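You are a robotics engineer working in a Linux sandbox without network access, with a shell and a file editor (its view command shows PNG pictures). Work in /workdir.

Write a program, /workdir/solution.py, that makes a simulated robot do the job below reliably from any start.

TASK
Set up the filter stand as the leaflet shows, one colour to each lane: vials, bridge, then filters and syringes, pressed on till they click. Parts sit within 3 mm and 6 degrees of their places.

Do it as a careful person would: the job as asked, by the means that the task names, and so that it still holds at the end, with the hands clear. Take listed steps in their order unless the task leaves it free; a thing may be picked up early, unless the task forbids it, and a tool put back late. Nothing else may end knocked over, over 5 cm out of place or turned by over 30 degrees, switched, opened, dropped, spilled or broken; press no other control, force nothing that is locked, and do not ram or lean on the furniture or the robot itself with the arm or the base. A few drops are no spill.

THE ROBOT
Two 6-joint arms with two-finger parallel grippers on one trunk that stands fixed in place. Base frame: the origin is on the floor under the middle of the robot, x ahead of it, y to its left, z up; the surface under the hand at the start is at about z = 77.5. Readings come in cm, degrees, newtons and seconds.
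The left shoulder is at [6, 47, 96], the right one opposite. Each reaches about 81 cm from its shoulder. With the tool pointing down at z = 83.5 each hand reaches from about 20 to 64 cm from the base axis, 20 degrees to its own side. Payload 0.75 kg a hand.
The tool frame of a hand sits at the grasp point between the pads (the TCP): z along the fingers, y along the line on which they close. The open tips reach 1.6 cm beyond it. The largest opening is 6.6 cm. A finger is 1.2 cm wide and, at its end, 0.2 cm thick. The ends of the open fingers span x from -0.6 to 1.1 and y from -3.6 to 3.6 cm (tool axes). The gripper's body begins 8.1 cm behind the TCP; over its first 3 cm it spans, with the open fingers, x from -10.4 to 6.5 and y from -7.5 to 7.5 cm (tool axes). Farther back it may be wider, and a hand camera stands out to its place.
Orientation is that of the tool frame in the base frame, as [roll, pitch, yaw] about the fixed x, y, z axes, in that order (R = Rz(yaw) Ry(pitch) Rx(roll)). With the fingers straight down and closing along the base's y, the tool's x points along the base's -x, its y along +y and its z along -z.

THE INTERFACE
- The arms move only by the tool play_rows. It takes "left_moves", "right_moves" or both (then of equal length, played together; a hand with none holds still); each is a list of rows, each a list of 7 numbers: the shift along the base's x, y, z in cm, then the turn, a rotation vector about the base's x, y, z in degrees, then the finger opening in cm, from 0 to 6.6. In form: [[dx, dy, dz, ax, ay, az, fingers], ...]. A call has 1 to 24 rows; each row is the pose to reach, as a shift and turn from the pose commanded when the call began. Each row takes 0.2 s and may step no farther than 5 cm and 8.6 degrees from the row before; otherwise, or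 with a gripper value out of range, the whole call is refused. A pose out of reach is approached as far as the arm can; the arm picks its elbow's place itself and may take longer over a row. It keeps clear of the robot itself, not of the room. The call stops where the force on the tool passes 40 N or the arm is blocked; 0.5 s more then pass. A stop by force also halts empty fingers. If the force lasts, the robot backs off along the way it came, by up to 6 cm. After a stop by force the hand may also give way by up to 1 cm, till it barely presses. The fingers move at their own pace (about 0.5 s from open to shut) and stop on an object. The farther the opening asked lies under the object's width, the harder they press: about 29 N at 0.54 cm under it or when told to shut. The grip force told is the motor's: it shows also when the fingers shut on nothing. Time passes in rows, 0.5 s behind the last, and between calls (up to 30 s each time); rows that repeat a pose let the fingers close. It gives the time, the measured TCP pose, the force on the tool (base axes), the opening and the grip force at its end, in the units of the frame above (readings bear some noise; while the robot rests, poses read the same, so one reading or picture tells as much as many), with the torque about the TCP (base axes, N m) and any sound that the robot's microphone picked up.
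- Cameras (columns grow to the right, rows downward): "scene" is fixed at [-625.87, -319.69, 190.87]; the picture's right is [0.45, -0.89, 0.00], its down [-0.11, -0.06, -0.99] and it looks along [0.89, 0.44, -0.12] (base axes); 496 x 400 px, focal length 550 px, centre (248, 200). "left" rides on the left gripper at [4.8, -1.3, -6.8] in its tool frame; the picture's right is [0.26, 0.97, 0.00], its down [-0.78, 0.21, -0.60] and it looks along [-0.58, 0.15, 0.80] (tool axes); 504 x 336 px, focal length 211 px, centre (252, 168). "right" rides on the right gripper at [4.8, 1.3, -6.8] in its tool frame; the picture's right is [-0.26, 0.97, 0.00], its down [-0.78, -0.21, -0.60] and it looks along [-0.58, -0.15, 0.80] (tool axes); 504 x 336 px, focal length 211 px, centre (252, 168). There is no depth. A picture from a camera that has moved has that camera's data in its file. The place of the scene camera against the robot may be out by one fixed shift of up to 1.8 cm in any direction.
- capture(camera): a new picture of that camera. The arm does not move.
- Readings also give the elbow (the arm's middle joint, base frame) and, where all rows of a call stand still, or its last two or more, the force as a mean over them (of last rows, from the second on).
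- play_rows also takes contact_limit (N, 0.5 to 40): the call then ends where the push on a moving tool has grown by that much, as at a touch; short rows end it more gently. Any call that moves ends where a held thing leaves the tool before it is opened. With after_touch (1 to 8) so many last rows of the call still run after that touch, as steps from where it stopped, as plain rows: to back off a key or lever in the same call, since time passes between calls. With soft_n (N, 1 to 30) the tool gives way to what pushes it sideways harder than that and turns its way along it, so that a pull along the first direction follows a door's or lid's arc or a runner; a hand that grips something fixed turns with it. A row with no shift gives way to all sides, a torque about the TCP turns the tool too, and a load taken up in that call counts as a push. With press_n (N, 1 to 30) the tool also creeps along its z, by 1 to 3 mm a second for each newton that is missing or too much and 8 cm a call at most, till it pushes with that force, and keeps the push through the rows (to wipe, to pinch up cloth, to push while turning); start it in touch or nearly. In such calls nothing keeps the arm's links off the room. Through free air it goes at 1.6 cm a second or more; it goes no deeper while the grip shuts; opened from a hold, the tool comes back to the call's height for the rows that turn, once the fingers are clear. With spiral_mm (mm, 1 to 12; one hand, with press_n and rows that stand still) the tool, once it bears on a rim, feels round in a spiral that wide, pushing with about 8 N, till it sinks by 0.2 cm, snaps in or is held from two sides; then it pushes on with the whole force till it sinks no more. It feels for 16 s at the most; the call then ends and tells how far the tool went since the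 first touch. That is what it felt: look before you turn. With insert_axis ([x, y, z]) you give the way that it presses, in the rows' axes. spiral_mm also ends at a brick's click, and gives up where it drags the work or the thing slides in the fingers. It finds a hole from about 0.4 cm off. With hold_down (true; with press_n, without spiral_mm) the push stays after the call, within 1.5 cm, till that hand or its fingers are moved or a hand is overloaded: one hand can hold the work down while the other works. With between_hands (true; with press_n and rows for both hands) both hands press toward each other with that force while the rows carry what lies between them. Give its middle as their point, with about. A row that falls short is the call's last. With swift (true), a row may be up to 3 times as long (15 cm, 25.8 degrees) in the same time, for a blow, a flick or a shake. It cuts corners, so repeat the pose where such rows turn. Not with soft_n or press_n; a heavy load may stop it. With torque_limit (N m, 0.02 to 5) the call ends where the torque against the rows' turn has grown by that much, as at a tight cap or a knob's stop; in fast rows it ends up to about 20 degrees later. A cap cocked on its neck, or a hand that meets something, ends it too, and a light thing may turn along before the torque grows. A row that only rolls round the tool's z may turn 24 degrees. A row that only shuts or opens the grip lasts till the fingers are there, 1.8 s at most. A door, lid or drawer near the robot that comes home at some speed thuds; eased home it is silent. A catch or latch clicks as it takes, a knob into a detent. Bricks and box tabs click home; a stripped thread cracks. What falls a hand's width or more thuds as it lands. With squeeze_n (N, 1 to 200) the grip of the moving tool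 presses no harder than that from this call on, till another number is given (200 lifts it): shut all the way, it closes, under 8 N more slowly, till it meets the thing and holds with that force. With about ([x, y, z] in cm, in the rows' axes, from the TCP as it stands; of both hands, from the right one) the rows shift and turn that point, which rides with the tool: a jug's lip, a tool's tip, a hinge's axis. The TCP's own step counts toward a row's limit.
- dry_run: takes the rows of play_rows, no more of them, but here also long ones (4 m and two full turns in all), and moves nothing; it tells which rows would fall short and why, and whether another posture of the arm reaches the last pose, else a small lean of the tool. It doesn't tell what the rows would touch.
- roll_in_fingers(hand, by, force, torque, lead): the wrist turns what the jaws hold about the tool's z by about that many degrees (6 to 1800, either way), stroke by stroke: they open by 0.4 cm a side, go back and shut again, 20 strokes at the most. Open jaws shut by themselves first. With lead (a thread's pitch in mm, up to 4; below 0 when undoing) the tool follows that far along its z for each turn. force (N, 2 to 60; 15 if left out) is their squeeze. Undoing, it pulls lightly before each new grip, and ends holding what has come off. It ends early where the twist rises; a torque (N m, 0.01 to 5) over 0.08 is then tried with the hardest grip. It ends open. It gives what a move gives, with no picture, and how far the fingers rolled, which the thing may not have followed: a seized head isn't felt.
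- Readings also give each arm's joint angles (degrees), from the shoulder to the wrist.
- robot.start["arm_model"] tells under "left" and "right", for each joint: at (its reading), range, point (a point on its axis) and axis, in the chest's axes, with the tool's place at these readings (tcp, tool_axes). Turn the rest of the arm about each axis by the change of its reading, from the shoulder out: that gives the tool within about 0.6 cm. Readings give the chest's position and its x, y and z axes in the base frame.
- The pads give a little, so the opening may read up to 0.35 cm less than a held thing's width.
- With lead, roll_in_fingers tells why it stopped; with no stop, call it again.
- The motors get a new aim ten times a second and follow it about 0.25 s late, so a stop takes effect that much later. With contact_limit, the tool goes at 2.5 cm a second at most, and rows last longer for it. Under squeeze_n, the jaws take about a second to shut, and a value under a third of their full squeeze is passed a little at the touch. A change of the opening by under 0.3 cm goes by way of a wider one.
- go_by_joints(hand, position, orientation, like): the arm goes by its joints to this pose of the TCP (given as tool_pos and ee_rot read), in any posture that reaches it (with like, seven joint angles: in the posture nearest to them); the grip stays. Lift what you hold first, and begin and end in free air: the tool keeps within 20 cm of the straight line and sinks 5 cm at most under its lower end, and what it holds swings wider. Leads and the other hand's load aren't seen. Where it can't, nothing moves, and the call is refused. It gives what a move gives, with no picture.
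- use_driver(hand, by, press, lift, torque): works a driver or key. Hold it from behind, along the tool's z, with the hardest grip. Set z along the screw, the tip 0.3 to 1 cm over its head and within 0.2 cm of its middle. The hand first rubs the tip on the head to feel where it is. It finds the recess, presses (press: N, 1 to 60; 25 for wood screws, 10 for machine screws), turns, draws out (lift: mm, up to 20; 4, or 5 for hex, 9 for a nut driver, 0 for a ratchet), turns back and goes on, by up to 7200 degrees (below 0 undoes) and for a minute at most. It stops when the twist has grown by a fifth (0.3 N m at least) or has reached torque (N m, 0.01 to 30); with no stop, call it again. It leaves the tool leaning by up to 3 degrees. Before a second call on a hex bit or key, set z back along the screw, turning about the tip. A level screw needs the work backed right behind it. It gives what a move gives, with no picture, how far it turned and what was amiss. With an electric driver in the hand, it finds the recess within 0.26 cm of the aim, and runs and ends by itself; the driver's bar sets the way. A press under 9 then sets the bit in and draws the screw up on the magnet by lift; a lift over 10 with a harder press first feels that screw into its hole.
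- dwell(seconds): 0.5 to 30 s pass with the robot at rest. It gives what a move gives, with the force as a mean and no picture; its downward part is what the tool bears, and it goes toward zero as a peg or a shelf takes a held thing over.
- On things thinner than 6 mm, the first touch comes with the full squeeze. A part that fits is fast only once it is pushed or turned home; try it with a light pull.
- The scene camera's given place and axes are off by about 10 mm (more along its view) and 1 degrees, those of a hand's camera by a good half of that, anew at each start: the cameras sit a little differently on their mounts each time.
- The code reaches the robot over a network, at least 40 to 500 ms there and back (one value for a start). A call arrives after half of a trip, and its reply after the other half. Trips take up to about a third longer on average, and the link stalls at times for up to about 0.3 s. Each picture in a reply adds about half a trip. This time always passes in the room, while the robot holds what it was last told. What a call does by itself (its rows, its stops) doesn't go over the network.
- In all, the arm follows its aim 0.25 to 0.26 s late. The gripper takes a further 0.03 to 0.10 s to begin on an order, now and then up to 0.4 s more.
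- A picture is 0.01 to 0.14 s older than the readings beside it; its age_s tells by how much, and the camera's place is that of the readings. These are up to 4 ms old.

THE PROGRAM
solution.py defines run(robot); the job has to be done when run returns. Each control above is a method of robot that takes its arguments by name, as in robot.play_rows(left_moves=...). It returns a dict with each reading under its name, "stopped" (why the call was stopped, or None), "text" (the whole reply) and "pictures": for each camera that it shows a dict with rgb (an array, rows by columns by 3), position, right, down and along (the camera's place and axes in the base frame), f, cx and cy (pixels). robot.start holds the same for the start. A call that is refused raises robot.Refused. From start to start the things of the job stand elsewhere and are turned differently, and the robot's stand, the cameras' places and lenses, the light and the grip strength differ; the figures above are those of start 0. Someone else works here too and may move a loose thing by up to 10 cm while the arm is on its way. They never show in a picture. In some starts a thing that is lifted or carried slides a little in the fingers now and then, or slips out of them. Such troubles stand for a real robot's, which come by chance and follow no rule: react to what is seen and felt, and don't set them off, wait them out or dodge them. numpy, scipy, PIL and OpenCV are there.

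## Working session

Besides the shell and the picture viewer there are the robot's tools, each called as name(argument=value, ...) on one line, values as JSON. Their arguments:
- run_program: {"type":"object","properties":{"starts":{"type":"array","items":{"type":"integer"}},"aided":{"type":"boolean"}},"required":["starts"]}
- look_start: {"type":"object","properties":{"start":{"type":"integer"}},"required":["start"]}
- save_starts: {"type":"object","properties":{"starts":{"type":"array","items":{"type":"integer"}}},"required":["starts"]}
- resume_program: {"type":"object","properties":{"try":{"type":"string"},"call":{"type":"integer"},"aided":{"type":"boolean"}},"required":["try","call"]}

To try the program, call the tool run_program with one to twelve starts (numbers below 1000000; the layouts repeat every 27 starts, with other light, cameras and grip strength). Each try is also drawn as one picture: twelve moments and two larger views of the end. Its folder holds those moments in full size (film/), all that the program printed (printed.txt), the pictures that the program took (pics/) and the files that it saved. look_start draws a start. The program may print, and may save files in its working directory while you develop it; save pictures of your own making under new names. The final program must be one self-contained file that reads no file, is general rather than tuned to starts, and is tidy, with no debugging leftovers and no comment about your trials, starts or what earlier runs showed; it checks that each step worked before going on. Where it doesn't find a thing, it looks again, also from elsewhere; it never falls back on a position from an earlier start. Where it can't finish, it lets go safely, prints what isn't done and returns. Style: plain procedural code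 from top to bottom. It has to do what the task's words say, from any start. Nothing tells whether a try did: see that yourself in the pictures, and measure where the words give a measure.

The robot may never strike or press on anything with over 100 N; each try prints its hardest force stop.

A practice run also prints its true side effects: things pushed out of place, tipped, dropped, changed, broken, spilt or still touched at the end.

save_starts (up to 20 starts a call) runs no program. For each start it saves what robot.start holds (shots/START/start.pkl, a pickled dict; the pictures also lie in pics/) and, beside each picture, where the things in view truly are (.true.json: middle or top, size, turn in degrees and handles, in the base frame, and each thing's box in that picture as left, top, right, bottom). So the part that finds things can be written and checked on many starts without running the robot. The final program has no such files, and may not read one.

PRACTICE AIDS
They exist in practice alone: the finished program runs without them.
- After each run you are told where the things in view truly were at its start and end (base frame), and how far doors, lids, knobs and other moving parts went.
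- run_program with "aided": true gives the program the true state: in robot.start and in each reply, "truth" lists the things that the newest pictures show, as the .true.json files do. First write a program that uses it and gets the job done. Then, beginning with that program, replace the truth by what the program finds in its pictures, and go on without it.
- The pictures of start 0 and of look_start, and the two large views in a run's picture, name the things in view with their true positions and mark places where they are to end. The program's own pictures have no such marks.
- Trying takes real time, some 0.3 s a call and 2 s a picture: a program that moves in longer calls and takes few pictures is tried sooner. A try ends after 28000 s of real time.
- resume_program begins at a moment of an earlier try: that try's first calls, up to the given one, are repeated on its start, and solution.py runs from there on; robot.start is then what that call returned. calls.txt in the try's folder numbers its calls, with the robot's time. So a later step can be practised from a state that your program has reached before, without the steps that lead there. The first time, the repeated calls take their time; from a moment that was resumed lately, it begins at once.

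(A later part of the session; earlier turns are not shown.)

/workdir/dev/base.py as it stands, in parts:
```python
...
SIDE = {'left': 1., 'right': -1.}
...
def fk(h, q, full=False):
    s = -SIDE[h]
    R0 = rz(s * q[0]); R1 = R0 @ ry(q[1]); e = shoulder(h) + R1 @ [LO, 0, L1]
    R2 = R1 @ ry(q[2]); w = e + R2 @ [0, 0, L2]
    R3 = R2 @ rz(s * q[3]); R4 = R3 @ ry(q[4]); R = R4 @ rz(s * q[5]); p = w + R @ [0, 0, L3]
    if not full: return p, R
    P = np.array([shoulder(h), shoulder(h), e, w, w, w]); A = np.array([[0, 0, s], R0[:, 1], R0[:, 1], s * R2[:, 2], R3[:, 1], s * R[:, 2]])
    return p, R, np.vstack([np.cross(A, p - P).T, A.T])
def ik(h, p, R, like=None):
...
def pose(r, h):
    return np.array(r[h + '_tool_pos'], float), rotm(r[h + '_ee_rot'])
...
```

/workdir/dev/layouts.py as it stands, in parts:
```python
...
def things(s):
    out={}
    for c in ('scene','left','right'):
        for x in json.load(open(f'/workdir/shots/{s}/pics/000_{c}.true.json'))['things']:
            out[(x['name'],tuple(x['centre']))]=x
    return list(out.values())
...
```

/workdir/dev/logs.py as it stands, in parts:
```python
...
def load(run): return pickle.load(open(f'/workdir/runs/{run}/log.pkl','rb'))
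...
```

```bash
cd /workdir; cat dev/ba.py; cat dev/kfit.py; cat dev/ffit.py; cat dev/logs.py dev/mont.py dev/layouts.py
```

```text
import sys; sys.path.insert(0,'/workdir/dev')
from logs import *
from base import *
np.set_printoptions(precision=3, suppress=True, linewidth=200)
CH=np.array([[1,-.5,-.5],[.5,.5,-1],[-.5,1,-.5],[-.6,-.4,1],[1/3,1/3,1/3],[-1/3,-1/3,-1/3]],np.float32)
def seg(a,b,n,inward,kind):
    t=(np.arange(n)+.5)/n; t=.12+.76*t; a=np.array(a,float); b=np.array(b,float)
    return a+t[:,None]*(b-a), np.tile((b-a)/np.linalg.norm(b-a),(n,1)), np.tile(inward,(n,1)).astype(float), np.full(n,kind)
def rect(x0,x1,y0,y1,z,kind,n=6,m=None):
    m=m or n
    return [seg([x0,y0,z],[x1,y0,z],n,[0,1,0],kind),seg([x0,y1,z],[x1,y1,z],n,[0,-1,0],kind),seg([x0,y0,z],[x0,y1,z],m,[1,0,0],kind),seg([x1,y0,z],[x1,y1,z],m,[-1,0,0],kind)]
def circ(c,r,n,kind):
    a=np.arange(n)*2*np.pi/n; u=np.c_[np.cos(a),np.sin(a),0*a]
    return np.array(c)+r*u, np.c_[-u[:,1],u[:,0],0*a], -u, np.full(n,kind)
def cat(l): return [np.concatenate(x) for x in zip(*l)]
def xf(m,R,t): return [m[0]@R.T+t,m[1]@R.T,m[2]@R.T,m[3]]
def campose(p): return np.array([p['right'],p['down'],p['along']]).T, np.array(p['position'],float)
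def orth(R): return Rot.from_matrix(R).as_matrix()
def proj(X,R,c,K):
    Y=(X-c)@R; z=np.maximum(Y[:,2:],.5); u=Y[:,:2]/z
    u=u*(1+K[3]*(u**2).sum(1,keepdims=True))
    return u*K[0]+K[1:3]
def measure(img,m,R,c,K,W,thr=6):
    P,T,I,kind=m
    u=proj(P,R,c,K); t=proj(P+.01*T,R,c,K)-u; i=proj(P+.01*I,R,c,K)-u
    n=np.c_[t[:,1],-t[:,0]]; n/=np.linalg.norm(n,axis=1,keepdims=True)+1e-12; n*=-np.sign((n*i).sum(1))[:,None]
    s=np.arange(-W-1.5,W+1.51,.5); pts=(u[:,None]+n[:,None]*s[None,:,None]).astype(np.float32)
    tt=np.c_[-n[:,1],n[:,0]].astype(np.float32)
    pr=sum(cv2.remap(img,pts[...,0]+k*tt[:,:1],pts[...,1]+k*tt[:,1:],cv2.INTER_CUBIC) for k in(-.7,0,.7))/3
    sc=np.einsum('nsk,nk->ns',pr,CH[kind])
    g=(sc[:,:-4]+sc[:,1:-3]*2-sc[:,3:-1]*2-sc[:,4:])/4; sg=s[2:-2]
    j=np.argmax((g*np.exp(-.5*(sg/(W+.5))**2))[:,1:-1],1)+1; k=np.arange(len(j))
    a,b,d=g[k,j-1],g[k,j],g[k,j+1]
    off=np.clip(.5*(a-d)/np.minimum(a-2*b+d,-1e-6),-1,1)
    e=u+n*(sg[j]+.5*off)[:,None]
    ok=(b>thr)&(b>=a)&(b>=d)&(u[:,0]>4)&(u[:,0]<499)&(u[:,1]>4)&(u[:,1]<331)&(((P-c)@R)[:,2]>1)
    return e,n,ok
def pert(R,c,x): return Rot.from_rotvec(x[:3]).as_matrix()@R, c+x[3:]
G0=dict(spz=.02,bpz=.02,sa=12.8,sb=4.8,sz=2.0,pw=1.6,py0=-4.3,py1=-2.1,wr=1.48,pitch=5.,bz=3.0,bw=1.6,bh=1.4,hx=11.3,hr=.42,ba=12.6,bb=1.6,por=.52,poz=3.6,pir=.2)
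def model(g,Ts,Tb,c):
    S=[];B=[];ids=[]
    for k in range(4):
        x=(k-1.5)*g['pitch']
        S+=rect(x-g['pw'],x+g['pw'],g['py0'],g['py1'],g['sz']+g['spz'],k); S.append(circ([x,0,g['sz']],g['wr'],20,5))
        B+=rect(x-g['bw'],x+g['bw'],-g['bh'],g['bh'],g['bz']+g['bpz'],k); B.append(circ([x,0,g['poz']],g['pir'],8,5))
    for sg in(-1,1): B.append(circ([sg*g['hx'],0,g['bz']],g['hr'],12,5))
    cs=Ts[0].T@(c-Ts[1]); cb=Tb[0].T@(c-Tb[1])
    S+=[e for e in rect(-g['sa'],g['sa'],-g['sb'],g['sb'],g['sz'],4,24,10)]
    B+=[e for e in rect(-g['ba'],g['ba'],-g['bb'],g['bb'],g['bz'],4,24,4)]
    return cat([xf(cat(S),*Ts),xf(cat(B),*Tb)])
def blobs(rgb):
    f=cv2.GaussianBlur(rgb.astype(np.float32),(0,0),.7); hsv=cv2.cvtColor(f/255,cv2.COLOR_RGB2HSV); H,S,V=hsv[...,0],hsv[...,1],hsv[...,2]
    ok=(S>.35)&(S*V>.13); out=[]
    for k,m in enumerate([(H<20)|(H>335),(H>35)&(H<70),(H>100)&(H<165),(H>195)&(H<235)]):
        n,l,st,ce=cv2.connectedComponentsWithStats((m&ok).astype(np.uint8))
        out.append(np.array([ce[i] for i in range(1,n) if st[i,4]>25]).reshape(-1,2))
    return out
def init(v,Ts,Tb):
    X=np.array([Ts[0]@[(k-1.5)*5,-3.3,1.8]+Ts[1] for k in range(4)]+[Tb[0]@[(k-1.5)*5,0,3]+Tb[1] for k in range(4)])
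    bl=blobs(v['rgb']); u=proj(X,v['R'],v['c'],v['K']); best=(-1,None)
    for i in range(8):
        for b in bl[i%4]:
            d=b-u[i]
            if np.linalg.norm(d)>45: continue
            sc=sum(np.exp(-np.min(((bl[j%4]-u[j]-d)**2).sum(1))/100) for j in range(8) if len(bl[j%4]))
            if sc>best[0]: best=(sc,d)
    d=best[1]; pairs=[(j,bl[j%4][np.argmin(((bl[j%4]-u[j]-d)**2).sum(1))]) for j in range(8) if len(bl[j%4]) and np.min(((bl[j%4]-u[j]-d)**2).sum(1))<200]
    from scipy.optimize import least_squares
    j=[p[0] for p in pairs]; b=np.array([p[1] for p in pairs])
    x=least_squares(lambda x:np.r_[(proj(X[j],*pert(v['R'],v['c'],x),v['K'])-b).ravel()/1.5,x[:3]/.06,x[3:]/1.],np.zeros(6),loss='soft_l1').x
    v['R'],v['c']=pert(v['R'],v['c'],x)
def draw(v,m,s=3):
    im=cv2.resize(cv2.cvtColor(v['rgb'],cv2.COLOR_RGB2BGR),None,fx=s,fy=s,interpolation=cv2.INTER_CUBIC)
    for p in proj(m[0],v['R'],v['c'],v['K']): 
        if np.abs(p).max()<2000: cv2.circle(im,(int((p[0]+.5)*s),int((p[1]+.5)*s)),1,(255,0,255),-1)
    return cv2.rotate(im,cv2.ROTATE_180)
if __name__=='__main__':
    runs=sys.argv[1:]
    V=[];par=dict(G0); truth={}
    for run in runs:
        L=load(run); T={t['name']:t for t in L[0][1]['truth']}; truth[run]=T
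        b=T['port bridge']; par.update({run+'bx':b['centre'][0],run+'by':b['centre'][1],run+'byaw':b['yaw']})
        for h in SIDE: par.update({run+h+'f':211.1,run+h+'cx':251.5,run+h+'cy':167.5,run+h+'k':0.})
        for h,p,r in pics(L,'cal'):
            R,c=campose(p); V.append(dict(run=run,h=h,rgb=p['rgb'],img=p['rgb'].astype(np.float32),R=orth(R),c=c,R0=orth(R),c0=c.copy(),last=r['last'],cmd=r['cmd'][h]))
    def setup(v,par):
        run=v['run'];s=truth[run]['filter stand']
        Ts=(rz(s['yaw']),np.r_[s['centre'][:2],77.5]);Tb=(rz(par[run+'byaw']),np.array([par[run+'bx'],par[run+'by'],77.5]))
        return Ts,Tb,np.array([par[run+v['h']+k] for k in('f','cx','cy','k')])
    for v in V:
        Ts,Tb,v['K']=setup(v,par); init(v,Ts,Tb)
    for it in range(14):
        free=[k for k in par if k not in('pitch','bz','por') and 'left' not in k and 'right' not in k] if it>3 else []
        W=[5,4,3,3,3,3,2,2,2,1.5,1.5,1.5,1.5,1.5][it]; sig=W*.25
        H=np.eye(len(free))*1e-2; gr=np.zeros(len(free)); keep=[]; rs=[]
        for v in V:
            Ts,Tb,v['K']=setup(v,par); m=model(par,Ts,Tb,v['c'])
            e,n,ok=measure(v['img'],m,v['R'],v['c'],v['K'],W); e=e[ok];n=n[ok]
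            res=lambda P,R,c,K:((proj(P[ok],R,c,K)-e)*n).sum(1)
            r0=res(m[0],v['R'],v['c'],v['K']); w=1/(1+(r0/sig)**2)**2; rs.append(r0); v['rms']=np.median(abs(r0)); v['n']=(abs(r0)<.5).sum()
            Jp=np.array([(res(m[0],*pert(v['R'],v['c'],d),v['K'])-r0)/1e-5 for d in np.eye(6)*1e-5]).T
            Jg=np.zeros((len(r0),len(free)))
            for i,k in enumerate(free):
                if k in G0 or k.startswith(v['run']):
                    p2=dict(par);p2[k]+=1e-4; a,b,K=setup(v,p2); Jg[:,i]=(res(model(p2,a,b,v['c'])[0] if k in G0 or k[len(v['run'])]=='b' else m[0],v['R'],v['c'],K)-r0)/1e-4
            A=np.linalg.inv(Jp.T@(Jp*w[:,None])+np.eye(6)*1e-2); B=Jp.T@(Jg*w[:,None]); a=Jp.T@(w*r0)
            H+=Jg.T@(Jg*w[:,None])-B.T@A@B; gr+=Jg.T@(w*r0)-B.T@A@a; keep.append((A,B,a))
        dg=-np.linalg.solve(H,gr) if free else np.zeros(0)
        for k,x in zip(free,dg): par[k]+=x
        for v,(A,B,a) in zip(V,keep): v['R'],v['c']=pert(v['R'],v['c'],-A@(a+B@dg))
        print(it,np.median(abs(np.concatenate(rs))))
    print({k:round(float(x),3) for k,x in par.items()})
    for v in V:
        print(v['run'],v['h'],v['n'],'%.2f'%v['rms'],v['c']-v['c0'],Rot.from_matrix(v['R']@v['R0'].T).as_rotvec(degrees=True))
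    pickle.dump((V,par),open('/workdir/dev/ba.pkl','wb'))
    mont([draw(v,model(par,*setup(v,par)[:2],v['c']),2) for v in (V[2],V[11],V[18],V[-1])],'/workdir/view/a.png',2,1)
import sys; sys.path.insert(0,'/workdir/dev')
from ba import *
from scipy.optimize import least_squares
V,par=pickle.load(open('/workdir/dev/ba.pkl','rb'))
def mount(h):
    s=SIDE[h]
    return orth(np.array([[.256*s,.967,0],[-.776,.206*s,-.596],[-.577,.153*s,.803]]).T)
for run in sorted(set(v['run'] for v in V)):
  for h in SIDE:
    W=[v for v in V if v['run']==run and v['h']==h and v['rms']<.2]
    M=[(pose(v['last'],h)[1].T@v['R0'],pose(v['last'],h)[1].T@(v['c0']-pose(v['last'],h)[0])) for v in W]
    Rm=Rot.from_matrix([m[0] for m in M]).mean().as_matrix(); tm=np.median([m[1] for m in M],0)
    st=pickle.load(open(f'/workdir/shots/{run.split("start")[1]}/start.pkl','rb')); p,R=pose(st,h); Rc,c=campose(st['pictures'][h])
    print(run,h,'mount',tm,R.T@(c-p),Rot.from_matrix(Rm).as_rotvec(degrees=True),Rot.from_matrix(R.T@Rc).as_rotvec(degrees=True))
    for v in W:
        R=v['R0']@Rm.T; p=v['c0']-R@tm; v['q']=ik(h,p,R); v['dq']=ik(h,*v['cmd'])-v['q']
    def grav(q):
        p,R,J=fk(h,q,True); w=p-R[:,2]*L3; e=shoulder(h)+rz(-SIDE[h]*q[0])@ry(q[1])@[LO,0,L1]; s=shoulder(h)
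        pts=[((s+e)/2,.8,1),((e+w)/2,.75,2),(w+R[:,2]*7,.9,5)]
        P=[s,s,e,w,w,w]; tau=np.zeros(6)
        for c,m,n in pts:
            for i in range(n+1): tau[i]+=J[3:,i]@np.cross(c-P[i],[0,0,-9.81*m/100])
        return tau
    def pred(v,x,mode):
        q=v['q']+x[:6]+mode[0]*x[12:18]*grav(v['q'])+mode[1]*x[18:24]*np.tanh((v['dq']-np.mean([w['dq'] for w in W],0))/.2)
        p,R=fk(h,q)
        p=p+mode[2]*x[24:27]
        return R@Rot.from_rotvec(x[6:9],degrees=True).as_matrix()@Rm,p+R@(tm+x[9:12])
    for mode in((0,0,0),(1,0,0),(1,1,0),(1,1,1)):
        def res(x,raw=False):
            o=[]
            for v in W:
                R,c=pred(v,x,mode); o.append(np.r_[(c-v['c']),Rot.from_matrix(R@v['R'].T).as_rotvec(degrees=True)])
            if raw: return np.array(o)
            return np.r_[(np.array(o)/[.05,.05,.05,.15,.15,.15]).ravel(),x[:6]/3,x[6:9]/.6,x[9:12]/.5,x[12:18]/[1,1,1,3,3,3],x[18:24]/.5,x[24:]/.5]
        x=least_squares(res,np.zeros(27)).x
        print('  ',mode,'rms',res(x,True).std(0),'off',x[:6],'mr',x[6:9],'mt',x[9:12],'g',x[12:18],'bl',x[18:24],x[24:])
import sys; sys.path.insert(0,'/workdir/dev')
from ba import *
K=np.array([211.1,251.5,167.5,0])
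def mount(h):
    rv={'left':[-31.16,-23.97,72.46],'right':[-25.70,-33.38,100.82]}[h]
    return Rot.from_rotvec(rv,degrees=True).as_matrix(), np.array([4.75,-1.27*SIDE[h],-6.8])
F0=dict(xa=-.25,xb=.8,zt=1.6,y0=0.02,ka=.36,sa=.06,kb=.36,tb=.35,yb=.08)
def fmodel(g,op,h,c):
    S=[]
    for s in(-1,1):
        y=s*(op/2+g['y0']); A=np.array([g['xa'],y,g['zt']]); B=np.array([g['xb'],y,g['zt']]); B2=B+[0,s*g['yb'],0]
        if op>2.5:
            S.append(seg(A,A+5.5*np.array([-g['ka'],s*g['sa'],-1]),24,[.3,s,0],5))
            S.append(seg(A,B,8,[0,s,-1],5))
        S.append(seg(B2,B2+4.2*np.array([g['kb'],s*g['tb'],-1]),24,[-1,0,-.2] ,5))
    return cat(S)
def search(img,m,R,c):
    P,T,I,kind=m; g=cv2.GaussianBlur(np.log(img.mean(2)+10),(0,0),1.); best=(-1e9,None)
    u=proj(P,R,c,K); t=proj(P+.01*T,R,c,K)-u; i=proj(P+.01*I,R,c,K)-u
    n=np.c_[t[:,1],-t[:,0]]; n/=np.linalg.norm(n,axis=1,keepdims=True); n*=-np.sign((n*i).sum(1))[:,None]
    for dz in np.arange(-1.5,1.6,.3):
      for dx in np.arange(-1.5,1.6,.12):
        C=c+np.array([[dx,dy,dz] for dy in np.arange(-1.5,1.6,.12)])@R.T
        Y=(P[None]-C[:,None])@R; u=(Y[...,:2]/Y[...,2:]*K[0]+K[1:3]).astype(np.float32)
        a=(u+3*n).astype(np.float32); b=(u-3*n).astype(np.float32)
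        d=np.clip(cv2.remap(g,a[...,0],a[...,1],1,borderMode=1)-cv2.remap(g,b[...,0],b[...,1],1,borderMode=1),-.5,.5).mean(1)
        if d.max()>best[0]: best=(d.max(),C[d.argmax()])
    return best
if __name__=='__main__':
    cams=[]
    for run in('006_start1','006_start5'):
        L=load(run)
        for h in SIDE:
            V=[(p['rgb'].astype(np.float32),r['last'][h+'_opening']) for hh,p,r in pics(L,'fingers') if hh==h]
            V.append((np.mean([p['rgb'] for hh,p,r in pics(L,'cal') if hh==h],0).astype(np.float32),6.6))
            cams.append(dict(h=h,V=V,name=run))
    for s in range(2,29):
        st=pickle.load(open(f'/workdir/shots/{s}/start.pkl','rb'))
        if s!=5:
          for h in SIDE: cams.append(dict(h=h,V=[(st['pictures'][h]['rgb'].astype(np.float32),6.6)],name=str(s)))
    par=dict(F0)
    if len(sys.argv)>1: par=pickle.load(open('/workdir/dev/ffit.pkl','rb'))[1]
    else: cams=cams[:4]
    for c in cams:
        c['R'],c['c']=mount(c['h']); sc,c['c']=search(c['V'][0][0],fmodel(par,6.6,c['h'],c['c']),c['R'],c['c']); c['sc']=sc
    for it,W in enumerate([10,10,8,8,6,6,5,4,3,3,2,2,2,1.5,1.5,1.5]):
        free=list(par); H=np.eye(len(free))*1; gr=np.zeros(len(free)); keep=[]; rs=[]; sig=W*.3
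        for c in cams:
            Jp=[];Jg=[];r=[]
            for img,op in c['V']:
                m=fmodel(par,op,c['h'],c['c']); e,n,ok=measure(img,m,c['R'],c['c'],K,W,4); e=e[ok];n=n[ok]
                res=lambda P,R,cc:((proj(P[ok],R,cc,K)-e)*n).sum(1)
                r0=res(m[0],c['R'],c['c']); r.append(r0)
                Jp.append(np.array([(res(m[0],*pert(c['R'],c['c'],d))-r0)/1e-5 for d in np.eye(6)*1e-5]).T)
                Jg.append(np.array([(res(fmodel({**par,k:par[k]+1e-4},op,c['h'],c['c'])[0],c['R'],c['c'])-r0)/1e-4 for k in free]).T)
            Jp=np.vstack(Jp);Jg=np.vstack(Jg);r0=np.concatenate(r); w=1/(1+(r0/sig)**2)**2/.4**2; c['rms']=np.median(abs(r0)); rs.append(r0); c['n']=(abs(r0)<.6).sum()
            R0,c0=mount(c['h']); x0=np.r_[Rot.from_matrix(c['R']@R0.T).as_rotvec(),c['c']-c0]; Pr=np.diag(1/np.array([.01]*3+[.5]*3)**2); c['x']=x0*([57.3]*3+[1]*3)
            A=np.linalg.inv(Jp.T@(Jp*w[:,None])+Pr); B=Jp.T@(Jg*w[:,None]); a=Jp.T@(w*r0)+Pr@x0; c['sd']=np.sqrt(np.diag(A))*([57.3]*3+[1]*3)
            H+=Jg.T@(Jg*w[:,None])-B.T@A@B; gr+=Jg.T@(w*r0)-B.T@A@a; keep.append((A,B,a))
        dg=-np.linalg.solve(H,gr)
        for k,x in zip(free,dg): par[k]+=x
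        for c,(A,B,a) in zip(cams,keep): c['R'],c['c']=pert(c['R'],c['c'],-A@(a+B@dg))
    print(np.median(abs(np.concatenate(rs))),{k:round(float(x),3) for k,x in par.items()})
    for c in cams[:20]: print(c['name'],c['h'],'%.2f %.2f'%(c['sc'],c['rms']),c['n'],c['x'],c['sd'])
    print(np.mean([c['x'] for c in cams],0),np.std([c['x'] for c in cams],0),np.abs([c['x'] for c in cams]).max(0), min(c['n'] for c in cams))
    pickle.dump((None,par),open('/workdir/dev/ffit.pkl','wb'))
    mont([draw(dict(rgb=(255*(c['V'][i][0]/255)**.6).astype(np.uint8),R=c['R'],c=c['c'],K=K),fmodel(par,c['V'][i][1],c['h'],c['c']),2) for c,i in((cams[0],0),(cams[0],2),(cams[1],3),(cams[3],5))],'/workdir/view/a.png',2,1)
import sys,pickle,cv2,numpy as np
sys.path.insert(0,'/workdir/dev')
from mont import mont
def load(run): return pickle.load(open(f'/workdir/runs/{run}/log.pkl','rb'))
def pics(L,tag=None):
    out=[]
    for t,r in L:
        if (tag is None or t==tag) and 'left_tool_pos' not in r:
            for h,p in r.get('pictures',{}).items(): out.append((h,p,r))
    return out
def up(p): return cv2.rotate(cv2.cvtColor(np.asarray(p['rgb']),cv2.COLOR_RGB2BGR),cv2.ROTATE_180)
import sys, cv2, numpy as np
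def mont(files, out, cols=3, scale=1.0, labels=None):
    ims=[]
    for i,f in enumerate(files):
        im=cv2.imread(f) if isinstance(f,str) else f
        if scale!=1: im=cv2.resize(im,None,fx=scale,fy=scale,interpolation=cv2.INTER_CUBIC if scale>1 else cv2.INTER_AREA)
        im=im.copy()
        lab=labels[i] if labels else (f[-32:] if isinstance(f,str) else str(i))
        cv2.putText(im,lab,(3,12),cv2.FONT_HERSHEY_SIMPLEX,0.42,(255,0,255),1)
        ims.append(im)
    h=max(i.shape[0] for i in ims); w=max(i.shape[1] for i in ims)
    rows=(len(ims)+cols-1)//cols
    M=np.zeros((rows*h,cols*w,3),np.uint8)
    for k,im in enumerate(ims):
        M[k//cols*h:k//cols*h+im.shape[0],k%cols*w:k%cols*w+im.shape[1]]=im
    cv2.imwrite(out,M)
if __name__=='__main__':
    mont(sys.argv[4:],sys.argv[1],int(sys.argv[2]),float(sys.argv[3]))
import json, numpy as np
def things(s):
    out={}
    for c in ('scene','left','right'):
        for x in json.load(open(f'/workdir/shots/{s}/pics/000_{c}.true.json'))['things']:
            out[(x['name'],tuple(x['centre']))]=x
    return list(out.values())
if __name__=='__main__':
    SL=np.array([6,47]);SR=np.array([6,-47])
    for s in range(27):
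        t=things(s)
        st=[x for x in t if x['name']=='filter stand'][0]
        u=np.array([np.cos(np.radians(st['yaw'])),np.sin(np.radians(st['yaw']))])
        lanes=[np.array(st['centre'][:2])+u*k*4.4 for k in(-1.5,-.5,.5,1.5)]
        def d(ps,S): 
            v=[np.linalg.norm(np.array(p[:2])-S) for p in ps]
            return '%2.0f-%2.0f'%(min(v),max(v)) if v else '  -  '
        g=lambda n:[x['centre'] for x in t if x['name']==n]
        print('%2d'%s,'lanes L',d(lanes,SL),'R',d(lanes,SR),'| vial L',d(g('collecting vial'),SL),len(g('collecting vial')),'| bridge L',d(g('port bridge'),SL),'R',d(g('port bridge'),SR),'| filt L',d(g('disc filter'),SL),'R',d(g('disc filter'),SR),'| syr L',d(g('sample syringe'),SL),'R',d(g('sample syringe'),SR), 'dyaw',(([x for x in t if x['name']=='port bridge'][0]['yaw']-st['yaw'])+180)%360-180, [(x['centre'],x['size'],x['yaw']) for x in t if x['name'] in('monitor','vial tray')])
```

```bash
cd /workdir; python dev/layouts.py; ls view start0/pics; cat shots/1/pics/000_right.true.json | head -c 3000
```

```text
 0 lanes L 57-67 R 77-87 | vial L 23-48 4 | bridge L 34-34 R 72-72 | filt L 53-68 R 45-53 | syr L 68-75 R 51-65 dyaw 91.0 []
 1 lanes L 63-72 R 61-70 | vial L 33-81 4 | bridge L 61-61 R 56-56 | filt L 80-91 R 34-45 | syr L 89-97 R 49-60 dyaw -180.0 [([49.0, 27.0, 78.1], [14.0, 14.0, 1.2], -90.0)]
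 2 lanes L 63-74 R 69-74 | vial L 41-65 3 | bridge L 42-42 R 69-69 | filt L 78-89 R 33-44 | syr L 84-99 R 54-55 dyaw 158.0 [([49.0, 27.0, 78.1], [14.0, 14.0, 1.2], -90.0)]
 3 lanes L 45-47 R 75-88 | vial L 40-64 4 | bridge L 25-25 R 87-87 | filt L 51-67 R 49-56 | syr L 66-74 R 56-70 dyaw -144.0 []
 4 lanes L 55-65 R 67-75 | vial L 40-66 4 | bridge L 57-57 R 56-56 | filt L 76-91 R 43-48 | syr L 97-97 R 59-59 dyaw -9.0 [([59.4, -61.6, 95.5], [36.0, 19.0, 36.0], -102.0), ([54.0, 32.0, 78.1], [14.0, 14.0, 1.2], -90.0)]
 5 lanes L 59-68 R 55-65 | vial L 44-50 2 | bridge L 60-60 R 48-48 | filt L 83-92 R 26-40 | syr L 91-104 R 46-51 dyaw 7.0 [([44.0, 22.0, 78.1], [14.0, 14.0, 1.2], -90.0)]
 6 lanes L 59-60 R 78-90 | vial L 25-55 4 | bridge L 48-48 R 74-74 | filt L 57-72 R 45-53 | syr L 81-86 R 61-61 dyaw 17.0 [([54.4, -46.6, 95.5], [36.0, 19.0, 36.0], -102.0)]
 7 lanes L 59-72 R 69-71 | vial L 36-54 3 | bridge L 58-58 R 58-58 | filt L 77-87 R 38-40 | syr L 90-95 R 64-65 dyaw 142.0 [([54.4, -66.6, 95.5], [36.0, 19.0, 36.0], -102.0)]
 8 lanes L 67-76 R 54-64 | vial L 65-65 1 | bridge L 64-64 R 41-41 | filt L 89-102 R 34-40 | syr L 94-110 R 53-55 dyaw -158.0 [([49.4, -76.6, 95.5], [36.0, 19.0, 36.0], -102.0), ([44.0, 17.0, 78.1], [14.0, 14.0, 1.2], -90.0)]
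 9 lanes L 46-52 R 76-87 | vial L 27-66 4 | bridge L 37-37 R 72-72 | filt L 54-66 R 41-56 | syr L 62-73 R 55-67 dyaw 166.0 []
10 lanes L 43-48 R 78-90 | vial L 24-55 3 | bridge L 41-41 R 68-68 | filt L 58-62 R 57-61 | syr L   -   R   -   dyaw -175.0 [([49.4, -41.6, 95.5], [36.0, 19.0, 36.0], -102.0), ([44.0, 52.0, 78.1], [14.0, 14.0, 1.2], -90.0)]
11 lanes L 68-78 R 59-68 | vial L 41-60 3 | bridge L 64-64 R 44-44 | filt L 80-94 R 41-47 | syr L 92-101 R 55-64 dyaw 81.0 [([49.0, 27.0, 78.1], [14.0, 14.0, 1.2], -90.0)]
12 lanes L 63-71 R 66-76 | vial L 36-59 4 | bridge L 61-61 R 54-54 | filt L 90-95 R 45-47 | syr L 98-98 R 62-62 dyaw -6.0 [([54.4, -66.6, 95.5], [36.0, 19.0, 36.0], -102.0), ([49.4, 26.5, 78.1], [14.0, 14.0, 1.2], -95.0)]
13 lanes L 59-69 R 63-71 | vial L 48-59 3 | bridge L 68-68 R 47-47 | filt L 79-92 R 44-52 | syr L 91-96 R 57-69 dyaw -18.0 [([59.4, -61.6, 95.5], [36.0, 19.0, 36.0], -102.0)]
14 lanes L 64-74 R 65-72 | vial L 36-49 4 | bridge L 57-57 R 52-52 | filt L 75-79 R 35-39 | syr L 85-97 R 49-56 dyaw -28.0 [([54.4, -66.6, 95.5], [36.0, 19.0, 36.0], -102.0), ([55.1, 25.2, 78.1], [14.0, 14.0, 1.2], -91.0)]
15 lanes L 69-74 R 62-73 | vial L 29-57 4 | bridge L 56-56 R 60-60 | filt L 79-92 R 37-45 | syr L 88-101 R 55-58 dyaw 7.0 []
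16 lanes L 63-74 R 64-71 | vial L 40-58 4 | bridge L 63-63 R 57-57 | filt L 86-97 R 40-49 | syr L 90-104 R 63-64 dyaw -3.0 []
17 lanes L 47-54 R 77-88 | vial L 24-64 4 | bridge L 38-38 R 76-76 | filt L 57-71 R 44-55 | syr L 65-80 R 62-64 dyaw -174.0 []
18 lanes L 40-47 R 77-88 | vial L 38-57 4 | bridge L 27-27 R 91-91 | filt L 54-69 R 44-53 | syr L   -   R   -   dyaw -5.0 [([49.4, -41.6, 95.5], [36.0, 19.0, 36.0], -102.0)]
19 lanes L 65-76 R 59-66 | vial L 43-74 4 | bridge L 61-61 R 55-55 | filt L 86-100 R 35-40 | syr L 96-103 R 49-59 dyaw -19.0 [([49.0, 22.0, 78.1], [14.0, 14.0, 1.2], -90.0)]
20 lanes L 59-68 R 50-61 | vial L 35-77 4 | bridge L 51-51 R 53-53 | filt L 84-96 R 20-30 | syr L 90-106 R 44-49 dyaw 20.0 [([44.0, 17.0, 78.1], [14.0, 14.0, 1.2], -90.0)]
21 lanes L 44-51 R 77-88 | vial L 20-64 4 | bridge L 35-35 R 74-74 | filt L 55-67 R 46-59 | syr L 62-74 R 57-66 dyaw -34.0 []
22 lanes L 61-73 R 61-67 | vial L 35-59 2 | bridge L 49-49 R 58-58 | filt L 76-88 R 33-45 | syr L 86-95 R 52-55 dyaw 108.0 [([46.5, 26.2, 78.1], [14.0, 14.0, 1.2], -97.0), ([54.4, -61.6, 95.5], [36.0, 19.0, 36.0], -102.0)]
23 lanes L 60-69 R 57-67 | vial L 24-65 4 | bridge L 56-56 R 51-51 | filt L 83-93 R 26-27 | syr L 85-101 R 46-49 dyaw 3.0 [([44.0, 22.0, 78.1], [14.0, 14.0, 1.2], -90.0), ([49.4, -71.6, 95.5], [36.0, 19.0, 36.0], -102.0)]
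24 lanes L 56-61 R 81-92 | vial L 25-48 3 | bridge L 44-44 R 76-76 | filt L 66-74 R 46-61 | syr L 73-87 R 64-67 dyaw 5.0 [([54.4, -46.6, 95.5], [36.0, 19.0, 36.0], -102.0)]
25 lanes L 54-66 R 72-78 | vial L 31-43 4 | bridge L 48-48 R 64-64 | filt L 65-81 R 35-44 | syr L 80-94 R 61-64 dyaw -26.0 []
26 lanes L 55-68 R 79-86 | vial L 23-45 4 | bridge L 38-38 R 81-81 | filt L 60-71 R 50-63 | syr L 65-77 R 58-68 dyaw 92.0 []
start0/pics:
000_left.json
000_left.png
000_right.json
000_right.png
000_scene.json
000_scene.png

view:
a.png
b.png
c.png
{"time_s": 0.0, "things": [{"name": "filter stand", "centre": [52.9, -1.4, 82.5], "size": [26.0, 10.0, 10.1], "yaw": -89.0, "tilt": 0, "foot_top_z": [77.5, 87.6], "box": [284, 107, 430, 187]}, {"name": "port bridge", "centre": [40.9, -3.4, 79.3], "size": [25.2, 3.2, 3.6], "yaw": 91.0, "tilt": 0, "foot_top_z": [77.5, 81.1], "box": [269, 59, 436, 118]}, {"name": "collecting vial", "centre": [65.3, -8.8, 80.3], "size": [2.8, 2.8, 5.7], "yaw": 138.0, "tilt": 0, "foot_top_z": [77.5, 83.2], "box": [309, 187, 326, 211]}, {"name": "collecting vial", "centre": [37.9, 39.5, 80.3], "size": [2.8, 2.8, 5.7], "yaw": 170.0, "tilt": 0, "foot_top_z": [77.5, 83.2]}, {"name": "collecting vial", "centre": [63.8, 10.1, 80.3], "size": [2.8, 2.8, 5.7], "yaw": -159.0, "tilt": 0, "foot_top_z": [77.5, 83.2]}, {"name": "collecting vial", "centre": [34.5, 2.4, 80.3], "size": [2.8, 2.8, 5.7], "yaw": 142.0, "tilt": 0, "foot_top_z": [77.5, 83.2], "box": [375, 25, 415, 53]}, {"name": "disc filter", "centre": [42.2, -28.1, 79.9], "size": [3.3, 3.3, 2.8], "yaw": -109.0, "tilt": 0, "foot_top_z": [78.5, 81.3], "box": [197, 118, 216, 136]}, {"name": "sample syringe", "centre": [53.7, -37.3, 84.4], "size": [2.6, 2.6, 12.2], "yaw": -117.0, "tilt": 0, "foot_top_z": [78.3, 90.5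]}, {"name": "disc filter", "centre": [38.9, -37.9, 79.9], "size": [3.3, 3.3, 2.8], "yaw": -109.0, "tilt": 0, "foot_top_z": [78.5, 81.3], "box": [138, 112, 159, 131]}, {"name": "sample syringe", "centre": [56.1, -32.6, 84.4], "size": [2.6, 2.6, 12.2], "yaw": -117.0, "tilt": 0, "foot_top_z": [78.3, 90.5], "box": [195, 190, 211, 227]}, {"name": "disc filter", "centre": [43.8, -23.2, 79.9], "size": [3.3, 3.3, 2.8], "yaw": -109.0, "tilt": 0, "foot_top_z": [78.5, 81.3], "box": [226, 121, 244, 139]}, {"name": "sample syringe", "centre": [60.8, -23.4, 84.4], "size": [2.6, 2.6, 12.2], "yaw": -117.0, "tilt": 0, "foot_top_z": [78.3, 90.5], "box": [247, 198, 260, 235]}, {"name": "disc filter", "centre": [40.5, -33.0, 79.9], "size": [3.3, 3.3, 2.8], "yaw": -109.0, "tilt": 0, "foot_top_z": [78.5, 81.3], "box": [168, 115, 188, 134]}, {"name": "sample syringe", "centre": [58.5, -28.0, 84.4], "size": [2.6, 2.6, 12.2], "yaw": -117.0, "tilt": 0, "foot_top_z": [78.3, 90.5], "box": [222, 194, 235, 231]}, {"name": "filter block", "centre": [41.4, -30.6, 78.5], "size": [21.2, 6.4, 2.0], "yaw": -109.0, "tilt": 0, "foot_top_z": [77.5, 79.5], "box": [129, 98, 252, 145]}, {"name": "vial tray", "centre": [49.0, 27.0, 78.1], "size": [14.0, 14.0, 1.2], "yaw": -90.0, "tilt": 0, "foot_top_z": [77.5, 78.7], "box": [462, 61, 504, 135]}]}
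```

View /workdir/start0/pics/000_left.png

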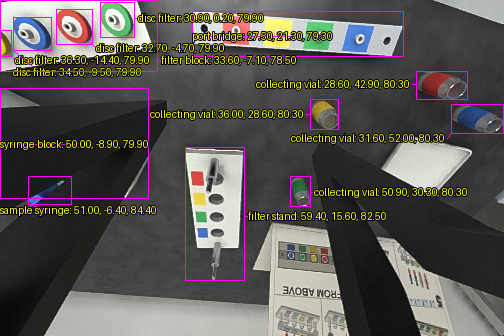

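```bash
cd /workdir; cat > dev/stiff.py <<'E'
import sys; sys.path.insert(0,'/workdir/dev')
from logs import *
from base import *
np.set_printoptions(precision=3, suppress=True, linewidth=200)
for run in('005_start0','006_start1','006_start5'):
    L=load(run)
    for h in SIDE:
        D=[];T=[];Q=[]
        for t,r in L[1:]:
            if r.get('hand')!=h or 'left_tool_pos' not in r: continue
            p,R=pose(r,h); q=ik(h,p,R); qc=ik(h,*r['cmd'][h])
            if qc is None or r['stopped']: continue
            J=fk(h,q,True)[2].copy(); J[:3]/=100
            D.append(qc-q); T.append(J.T@np.r_[r[h+'_wrist_force'],r[h+'_wrist_torque']]);Q.append(q)
        D=np.array(D);T=np.array(T)
        if len(D)<5: continue
        print(run,h,len(D))
        for j in range(6):
            A=np.c_[np.radians(D[:,j]),np.ones(len(D))]; x=np.linalg.lstsq(A,T[:,j],rcond=None)[0]
            print('  j',j,'K %.1f c %.2f rms %.2f'%(x[0],x[1],(A@x-T[:,j]).std()),'tau range',np.percentile(T[:,j],[3,50,97]),'dq range',np.percentile(D[:,j],[3,50,97]))
E
python dev/stiff.py; python - <<'E'
import sys; sys.path.insert(0,'/workdir/dev')
from layouts import *
for a in(0,27,1,28):
    print(a,[(x['name'],x['centre'],x['yaw']) for x in things(a) if x['name'] in('filter stand','port bridge','filter block','syringe block')])
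from logs import *
L=load('006_start1')
print(L[3][1]['text'])
E
```

```text
005_start0 left 65
  j 0 K -11.6 c 0.03 rms 0.33 tau range [-0.683 -0.099  0.517] dq range [0.18  0.451 1.254]
  j 1 K -14.6 c 0.51 rms 0.97 tau range [-1.321  0.574  2.373] dq range [-2.069 -0.276  1.787]
  j 2 K -246.6 c -0.50 rms 1.96 tau range [-3.724  0.442  4.12 ] dq range [-1.047 -0.16   0.505]
  j 3 K -2.9 c -0.10 rms 0.16 tau range [-0.299 -0.064  0.287] dq range [-2.19  -1.387  0.66 ]
  j 4 K 30.2 c 0.22 rms 1.76 tau range [-2.632 -0.122  2.601] dq range [-2.348 -0.266  0.453]
  j 5 K 0.1 c -0.01 rms 0.05 tau range [-0.09  -0.009  0.07 ] dq range [-1.014  1.288  2.033]
005_start0 right 15
  j 0 K -4.1 c 0.20 rms 0.35 tau range [-0.482  0.205  0.703] dq range [-0.013  0.288  0.818]
  j 1 K -113.6 c 0.46 rms 1.16 tau range [-2.284 -0.069  3.508] dq range [-1.177 -0.     1.386]
  j 2 K -254.6 c -2.67 rms 1.94 tau range [-4.025 -1.775  3.732] dq range [-1.179 -0.433  0.051]
  j 3 K -0.8 c 0.00 rms 0.28 tau range [-0.457  0.004  0.464] dq range [-1.942 -0.546  0.278]
  j 4 K 15.9 c -0.26 rms 1.16 tau range [-2.41   0.109  1.887] dq range [-0.205  0.483  1.27 ]
  j 5 K -0.2 c 0.01 rms 0.03 tau range [-0.047  0.008  0.052] dq range [-0.015  0.681  2.537]
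006_start1 left 41
  j 0 K 63.4 c -0.66 rms 0.72 tau range [-1.693 -0.138  0.967] dq range [0.135 0.349 1.   ]
  j 1 K 12.9 c 0.77 rms 2.14 tau range [-3.024  0.079  3.91 ] dq range [-1.97  -0.048  1.999]
  j 2 K -112.1 c 0.01 rms 3.46 tau range [-5.007  2.608  6.122] dq range [-3.812 -0.561  0.956]
  j 3 K 4.2 c 0.18 rms 0.35 tau range [-0.415  0.094  0.865] dq range [-1.582 -1.177 -0.162]
  j 4 K 62.4 c 0.90 rms 2.68 tau range [-3.754  1.05   5.138] dq range [-1.711 -0.044  2.22 ]
  j 5 K -0.4 c 0.01 rms 0.03 tau range [-0.047 -0.004  0.049] dq range [-0.198  0.881  1.582]
006_start1 right 48
  j 0 K 74.3 c -0.50 rms 0.54 tau range [-1.787 -0.099  0.762] dq range [-0.285  0.328  0.571]
  j 1 K 13.9 c 0.73 rms 1.87 tau range [-2.684  0.276  3.412] dq range [-1.723 -0.254  2.016]
  j 2 K -22.3 c 0.44 rms 3.57 tau range [-4.528  2.064  5.701] dq range [-5.224 -0.668  1.779]
  j 3 K 8.5 c 0.17 rms 0.23 tau range [-0.252 -0.006  0.706] dq range [-1.922 -0.918  0.44 ]
  j 4 K 3.9 c 0.63 rms 2.73 tau range [-3.273  0.482  4.579] dq range [-2.199  0.206  2.475]
  j 5 K -0.1 c -0.00 rms 0.04 tau range [-0.072  0.006  0.057] dq range [-0.261  0.473  1.937]
006_start5 left 41
  j 0 K 59.2 c -0.61 rms 0.61 tau range [-1.544 -0.089  0.851] dq range [0.116 0.48  0.862]
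  j 1 K -5.0 c 0.50 rms 1.74 tau range [-2.291  0.125  3.454] dq range [-2.497 -0.162  1.884]
  j 2 K -74.3 c -0.17 rms 2.97 tau range [-4.792  1.749  5.102] dq range [-2.692 -0.446  1.568]
  j 3 K 7.7 c 0.25 rms 0.30 tau range [-0.312  0.068  0.832] dq range [-1.698 -1.327  0.084]
  j 4 K 44.2 c 0.38 rms 2.15 tau range [-3.458  0.117  4.181] dq range [-2.657 -0.264  1.109]
  j 5 K -0.5 c 0.01 rms 0.02 tau range [-0.037  0.004  0.05 ] dq range [-0.015  0.952  1.681]
006_start5 right 48
  j 0 K 21.4 c -0.22 rms 0.60 tau range [-1.72  -0.029  0.745] dq range [-0.221  0.178  0.642]
  j 1 K -32.5 c 0.35 rms 1.43 tau range [-2.643  0.337  2.968] dq range [-1.795 -0.009  1.046]
  j 2 K -76.6 c -0.53 rms 2.68 tau range [-3.617  1.466  4.37 ] dq range [-2.12  -0.848  0.89 ]
  j 3 K 13.3 c 0.17 rms 0.22 tau range [-0.317  0.059  0.654] dq range [-1.449 -0.509  0.407]
  j 4 K 16.6 c 0.35 rms 1.83 tau range [-2.394  0.19   3.39 ] dq range [-1.466  0.219  1.237]
  j 5 K -0.5 c 0.01 rms 0.04 tau range [-0.051  0.005  0.063] dq range [-0.398  0.231  1.638]
0 [('filter stand', [59.4, 15.6, 82.5], 9.0), ('port bridge', [27.5, 21.3, 79.3], 100.0), ('filter block', [33.6, -7.1, 78.5], -69.0), ('syringe block', [50.0, -8.9, 79.9], -112.0)]
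27 [('filter stand', [59.4, 15.6, 82.5], 9.0), ('port bridge', [27.5, 21.3, 79.3], 100.0), ('filter block', [33.6, -7.1, 78.5], -69.0), ('syringe block', [50.0, -8.9, 79.9], -112.0)]
1 [('filter stand', [52.9, -1.4, 82.5], -89.0), ('port bridge', [40.9, -3.4, 79.3], 91.0), ('filter block', [41.4, -30.6, 78.5], -109.0)]
28 [('filter stand', [52.9, -1.4, 82.5], -89.0), ('port bridge', [40.9, -3.4, 79.3], 91.0), ('filter block', [41.4, -30.6, 78.5], -109.0)]
time_s: 6.2
left_tool_pos: [44.75, 0.48, 92.21]
left_ee_rot: [177.6, 24.8, 127.1]
left_wrist_force: [-9.8, 11.9, -3.9]
left_wrist_torque: [-0.23, -0.26, -0.01]
left_opening: 6.6
left_finger_force: 0.0
left_joint angles: [50.7, 36.9, 0.0, 64.8, -1.9, 53.5, -0.9]
left_elbow: [20.38, 29.41, 116.39]
right_tool_pos: [26.16, -39.83, 108.35]
right_ee_rot: [179.0, -0.2, -150.2]
right_wrist_force: [5.8, 3.2, 2.5]
right_wrist_torque: [0.02, -0.23, -0.02]
right_opening: 6.6
right_finger_force: 0.0
right_joint angles: [18.7, -27.1, 0.0, 111.5, 0.9, 95.9, -11.0]
right_elbow: [-1.91, -49.71, 125.39]
left joints allow a turn about the tool's z of: [170.0, -170.0]
chest position: [-0.01, 0.0, 95.99]
chest axes: [[1.0, 0.0, 0.0], [0.0, 1.0, 0.0], [0.0, 0.0, 1.0]]
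```

```bash
cd /workdir; cp dev/ffit.pkl dev/ffit0.pkl; time python dev/ffit.py again | head -8; python dev/kfit.py; cp dev/ffit0.pkl dev/ffit.pkl
```

```text
0.08476980030482158 {'xa': -0.249, 'xb': 0.74, 'zt': 1.512, 'y0': 0.007, 'ka': 0.357, 'sa': 0.099, 'kb': 0.202, 'tb': 0.436, 'yb': 0.185}
006_start1 left 0.50 0.08 483 [ 0.211  0.171 -0.353 -0.084  0.144  0.297] [0.044 0.052 0.035 0.005 0.008 0.006]
006_start1 right 0.50 0.13 415 [-0.021  0.276 -0.226 -0.199 -0.523  1.297] [0.047 0.053 0.038 0.004 0.008 0.006]
006_start5 left 0.50 0.11 455 [ 0.276 -0.16  -0.501 -0.391  0.47  -0.237] [0.05  0.054 0.034 0.006 0.009 0.007]
006_start5 right 0.50 0.08 479 [ 0.122 -0.589 -0.077 -0.712 -0.011  0.278] [0.042 0.049 0.029 0.005 0.007 0.006]
2 left 0.46 0.06 108 [-0.704 -0.04   0.076  1.451 -0.221 -0.684] [0.147 0.138 0.143 0.017 0.038 0.021]
2 right 0.42 0.06 107 [-0.547 -0.17  -0.139  1.514  0.927 -0.441] [0.141 0.153 0.152 0.019 0.037 0.024]
3 left 0.44 0.09 108 [-0.347  0.944  0.073  0.035 -0.196 -0.035] [0.108 0.115 0.082 0.012 0.022 0.015]
006_start1 left mount [ 4.756 -1.331 -6.836] [ 4.806 -1.289 -6.829] [-31.131 -23.94   72.478] [-31.199 -23.864  72.538]
   (0, 0, 0) rms [0.031 0.058 0.037 0.07  0.058 0.058] off [ 0.886  0.849 -0.74  -2.879  0.215  0.702] mr [ 0.57   0.314 -0.048] mt [-0.24   0.236 -0.003] g [0. 0. 0. 0. 0. 0.] bl [0. 0. 0. 0. 0. 0.] [0. 0. 0.]
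   (1, 0, 0) rms [0.029 0.057 0.028 0.071 0.057 0.046] off [ 0.884  1.32   0.134 -2.891  0.173  0.698] mr [ 0.572  0.455 -0.049] mt [-0.2    0.236 -0.042] g [ 0.    -0.048 -0.241 -0.874 -0.43   0.   ] bl [0. 0. 0. 0. 0. 0.] [0. 0. 0.]
   (1, 1, 0) rms [0.03  0.056 0.027 0.074 0.058 0.049] off [ 0.886  1.303 -0.193 -2.859  0.185  0.689] mr [ 0.544  0.409 -0.049] mt [-0.213  0.243 -0.041] g [ 0.    -0.046 -0.153 -0.807 -0.352 -0.   ] bl [-0.006 -0.005 -0.003  0.023 -0.024  0.017] [0. 0. 0.]
   (1, 1, 1) rms [0.021 0.025 0.02  0.061 0.046 0.043] off [ 1.364  0.057 -0.516 -2.853  0.089  1.129] mr [ 0.396  0.225 -0.067] mt [0.033 0.17  0.355] g [-0.     0.014  0.18  -0.04  -0.145  0.   ] bl [ 0.007 -0.014  0.008  0.011  0.01   0.008] [0.672 0.043 0.285]
006_start1 right mount [ 4.775  1.239 -6.788] [ 4.757  1.201 -6.788] [-25.729 -33.345 100.839] [-25.697 -33.256 100.812]
   (0, 0, 0) rms [0.05  0.063 0.053 0.083 0.086 0.08 ] off [ 0.941  0.496 -0.255 -1.586 -1.285 -1.584] mr [ 0.087  0.234 -0.019] mt [-0.11  -0.401  0.946] g [0. 0. 0. 0. 0. 0.] bl [0. 0. 0. 0. 0. 0.] [0. 0. 0.]
   (1, 0, 0) rms [0.05  0.063 0.033 0.097 0.098 0.06 ] off [ 0.933 -0.029  0.1   -1.561 -1.391 -1.598] mr [ 0.106  0.385 -0.019] mt [-0.072 -0.396  1.002] g [ 0.     0.052 -0.088 -0.785  0.18   0.   ] bl [0. 0. 0. 0. 0. 0.] [0. 0. 0.]
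   (1, 1, 0) rms [0.049 0.062 0.027 0.1   0.097 0.059] off [ 0.931  0.088 -0.004 -1.552 -1.436 -1.608] mr [ 0.114  0.425 -0.019] mt [-0.055 -0.396  0.999] g [ 0.     0.04  -0.068 -0.824  0.349  0.   ] bl [ 0.015  0.027  0.007 -0.036  0.011 -0.005] [0. 0. 0.]
   (1, 1, 1) rms [0.033 0.023 0.022 0.059 0.078 0.039] off [ 0.305  0.881  0.034 -1.593 -1.776 -2.164] mr [-0.081  0.287 -0.031] mt [-0.125 -0.497  1.189] g [ 0.    -0.004 -0.067 -0.07   0.174  0.   ] bl [ 0.009  0.017  0.016 -0.015  0.015 -0.006] [-0.671  0.335  0.567]
006_start5 left mount [ 4.696 -1.212 -6.818] [ 4.683 -1.283 -6.824] [-31.179 -24.003  72.445] [-31.217 -23.993  72.395]
   (0, 0, 0) rms [0.033 0.055 0.09  0.063 0.074 0.048] off [ 1.679 -0.333  0.117 -2.668 -2.142 -0.698] mr [ 0.479  0.034 -0.017] mt [-0.155  0.421 -0.178] g [0. 0. 0. 0. 0. 0.] bl [0. 0. 0. 0. 0. 0.] [0. 0. 0.]
   (1, 0, 0) rms [0.033 0.055 0.059 0.079 0.077 0.056] off [ 1.693 -1.412  0.912 -2.661 -2.183 -0.698] mr [ 0.469  0.138 -0.019] mt [-0.116  0.429 -0.036] g [ 0.     0.113 -0.218 -0.208  0.853  0.   ] bl [0. 0. 0. 0. 0. 0.] [0. 0. 0.]
   (1, 1, 0) rms [0.034 0.054 0.054 0.07  0.076 0.044] off [ 1.699 -1.482  0.526 -2.66  -2.231 -0.701] mr [ 0.46   0.223 -0.02 ] mt [-0.092  0.435  0.009] g [ 0.     0.116 -0.124  0.18   1.154 -0.   ] bl [-0.023  0.004  0.039 -0.108  0.036 -0.02 ] [0. 0. 0.]
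   (1, 1, 1) rms [0.025 0.019 0.051 0.064 0.054 0.035] off [ 1.147 -0.241  0.112 -2.695 -2.362 -1.186] mr [ 0.66   0.124 -0.007] mt [-0.294  0.536 -0.044] g [ 0.     0.043 -0.127  0.281  0.997  0.   ] bl [-0.041  0.003  0.028 -0.029  0.02  -0.005] [-0.725 -0.054  0.241]
006_start5 right mount [ 4.727  1.268 -6.772] [ 4.736  1.283 -6.784] [-25.672 -33.41  100.802] [-25.712 -33.383 100.829]
   (0, 0, 0) rms [0.089 0.058 0.097 0.165 0.299 0.057] off [-2.417 -0.268 -0.218  6.43   1.17  -2.28 ] mr [-0.554 -0.521 -0.095] mt [-0.565 -0.118  0.099] g [0. 0. 0. 0. 0. 0.] bl [0. 0. 0. 0. 0. 0.] [0. 0. 0.]
   (1, 0, 0) rms [0.088 0.058 0.075 0.132 0.315 0.065] off [-2.43  -0.891 -1.263  6.481  1.179 -2.308] mr [-0.512 -0.433 -0.095] mt [-0.542 -0.119  0.148] g [-0.     0.075  0.284 -0.439 -0.232  0.   ] bl [0. 0. 0. 0. 0. 0.] [0. 0. 0.]
   (1, 1, 0) rms [0.09  0.053 0.072 0.128 0.306 0.066] off [-2.433 -1.081 -1.189  6.464  1.177 -2.323] mr [-0.5   -0.388 -0.096] mt [-0.557 -0.122  0.201] g [-0.     0.088  0.28   0.175 -0.22   0.   ] bl [-0.065 -0.015  0.027 -0.138  0.015 -0.058] [0. 0. 0.]
   (1, 1, 1) rms [0.086 0.053 0.073 0.128 0.304 0.067] off [-2.139 -0.464 -1.793  6.469  1.143 -2.048] mr [-0.431 -0.439 -0.096] mt [-0.626 -0.051  0.105] g [-0.     0.05   0.369  0.205 -0.258  0.   ] bl [-0.058 -0.018  0.035 -0.134  0.045 -0.057] [ 0.132 -0.327  0.016]
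real	0m8.409s
user	0m7.222s
sys	0m0.278s
```

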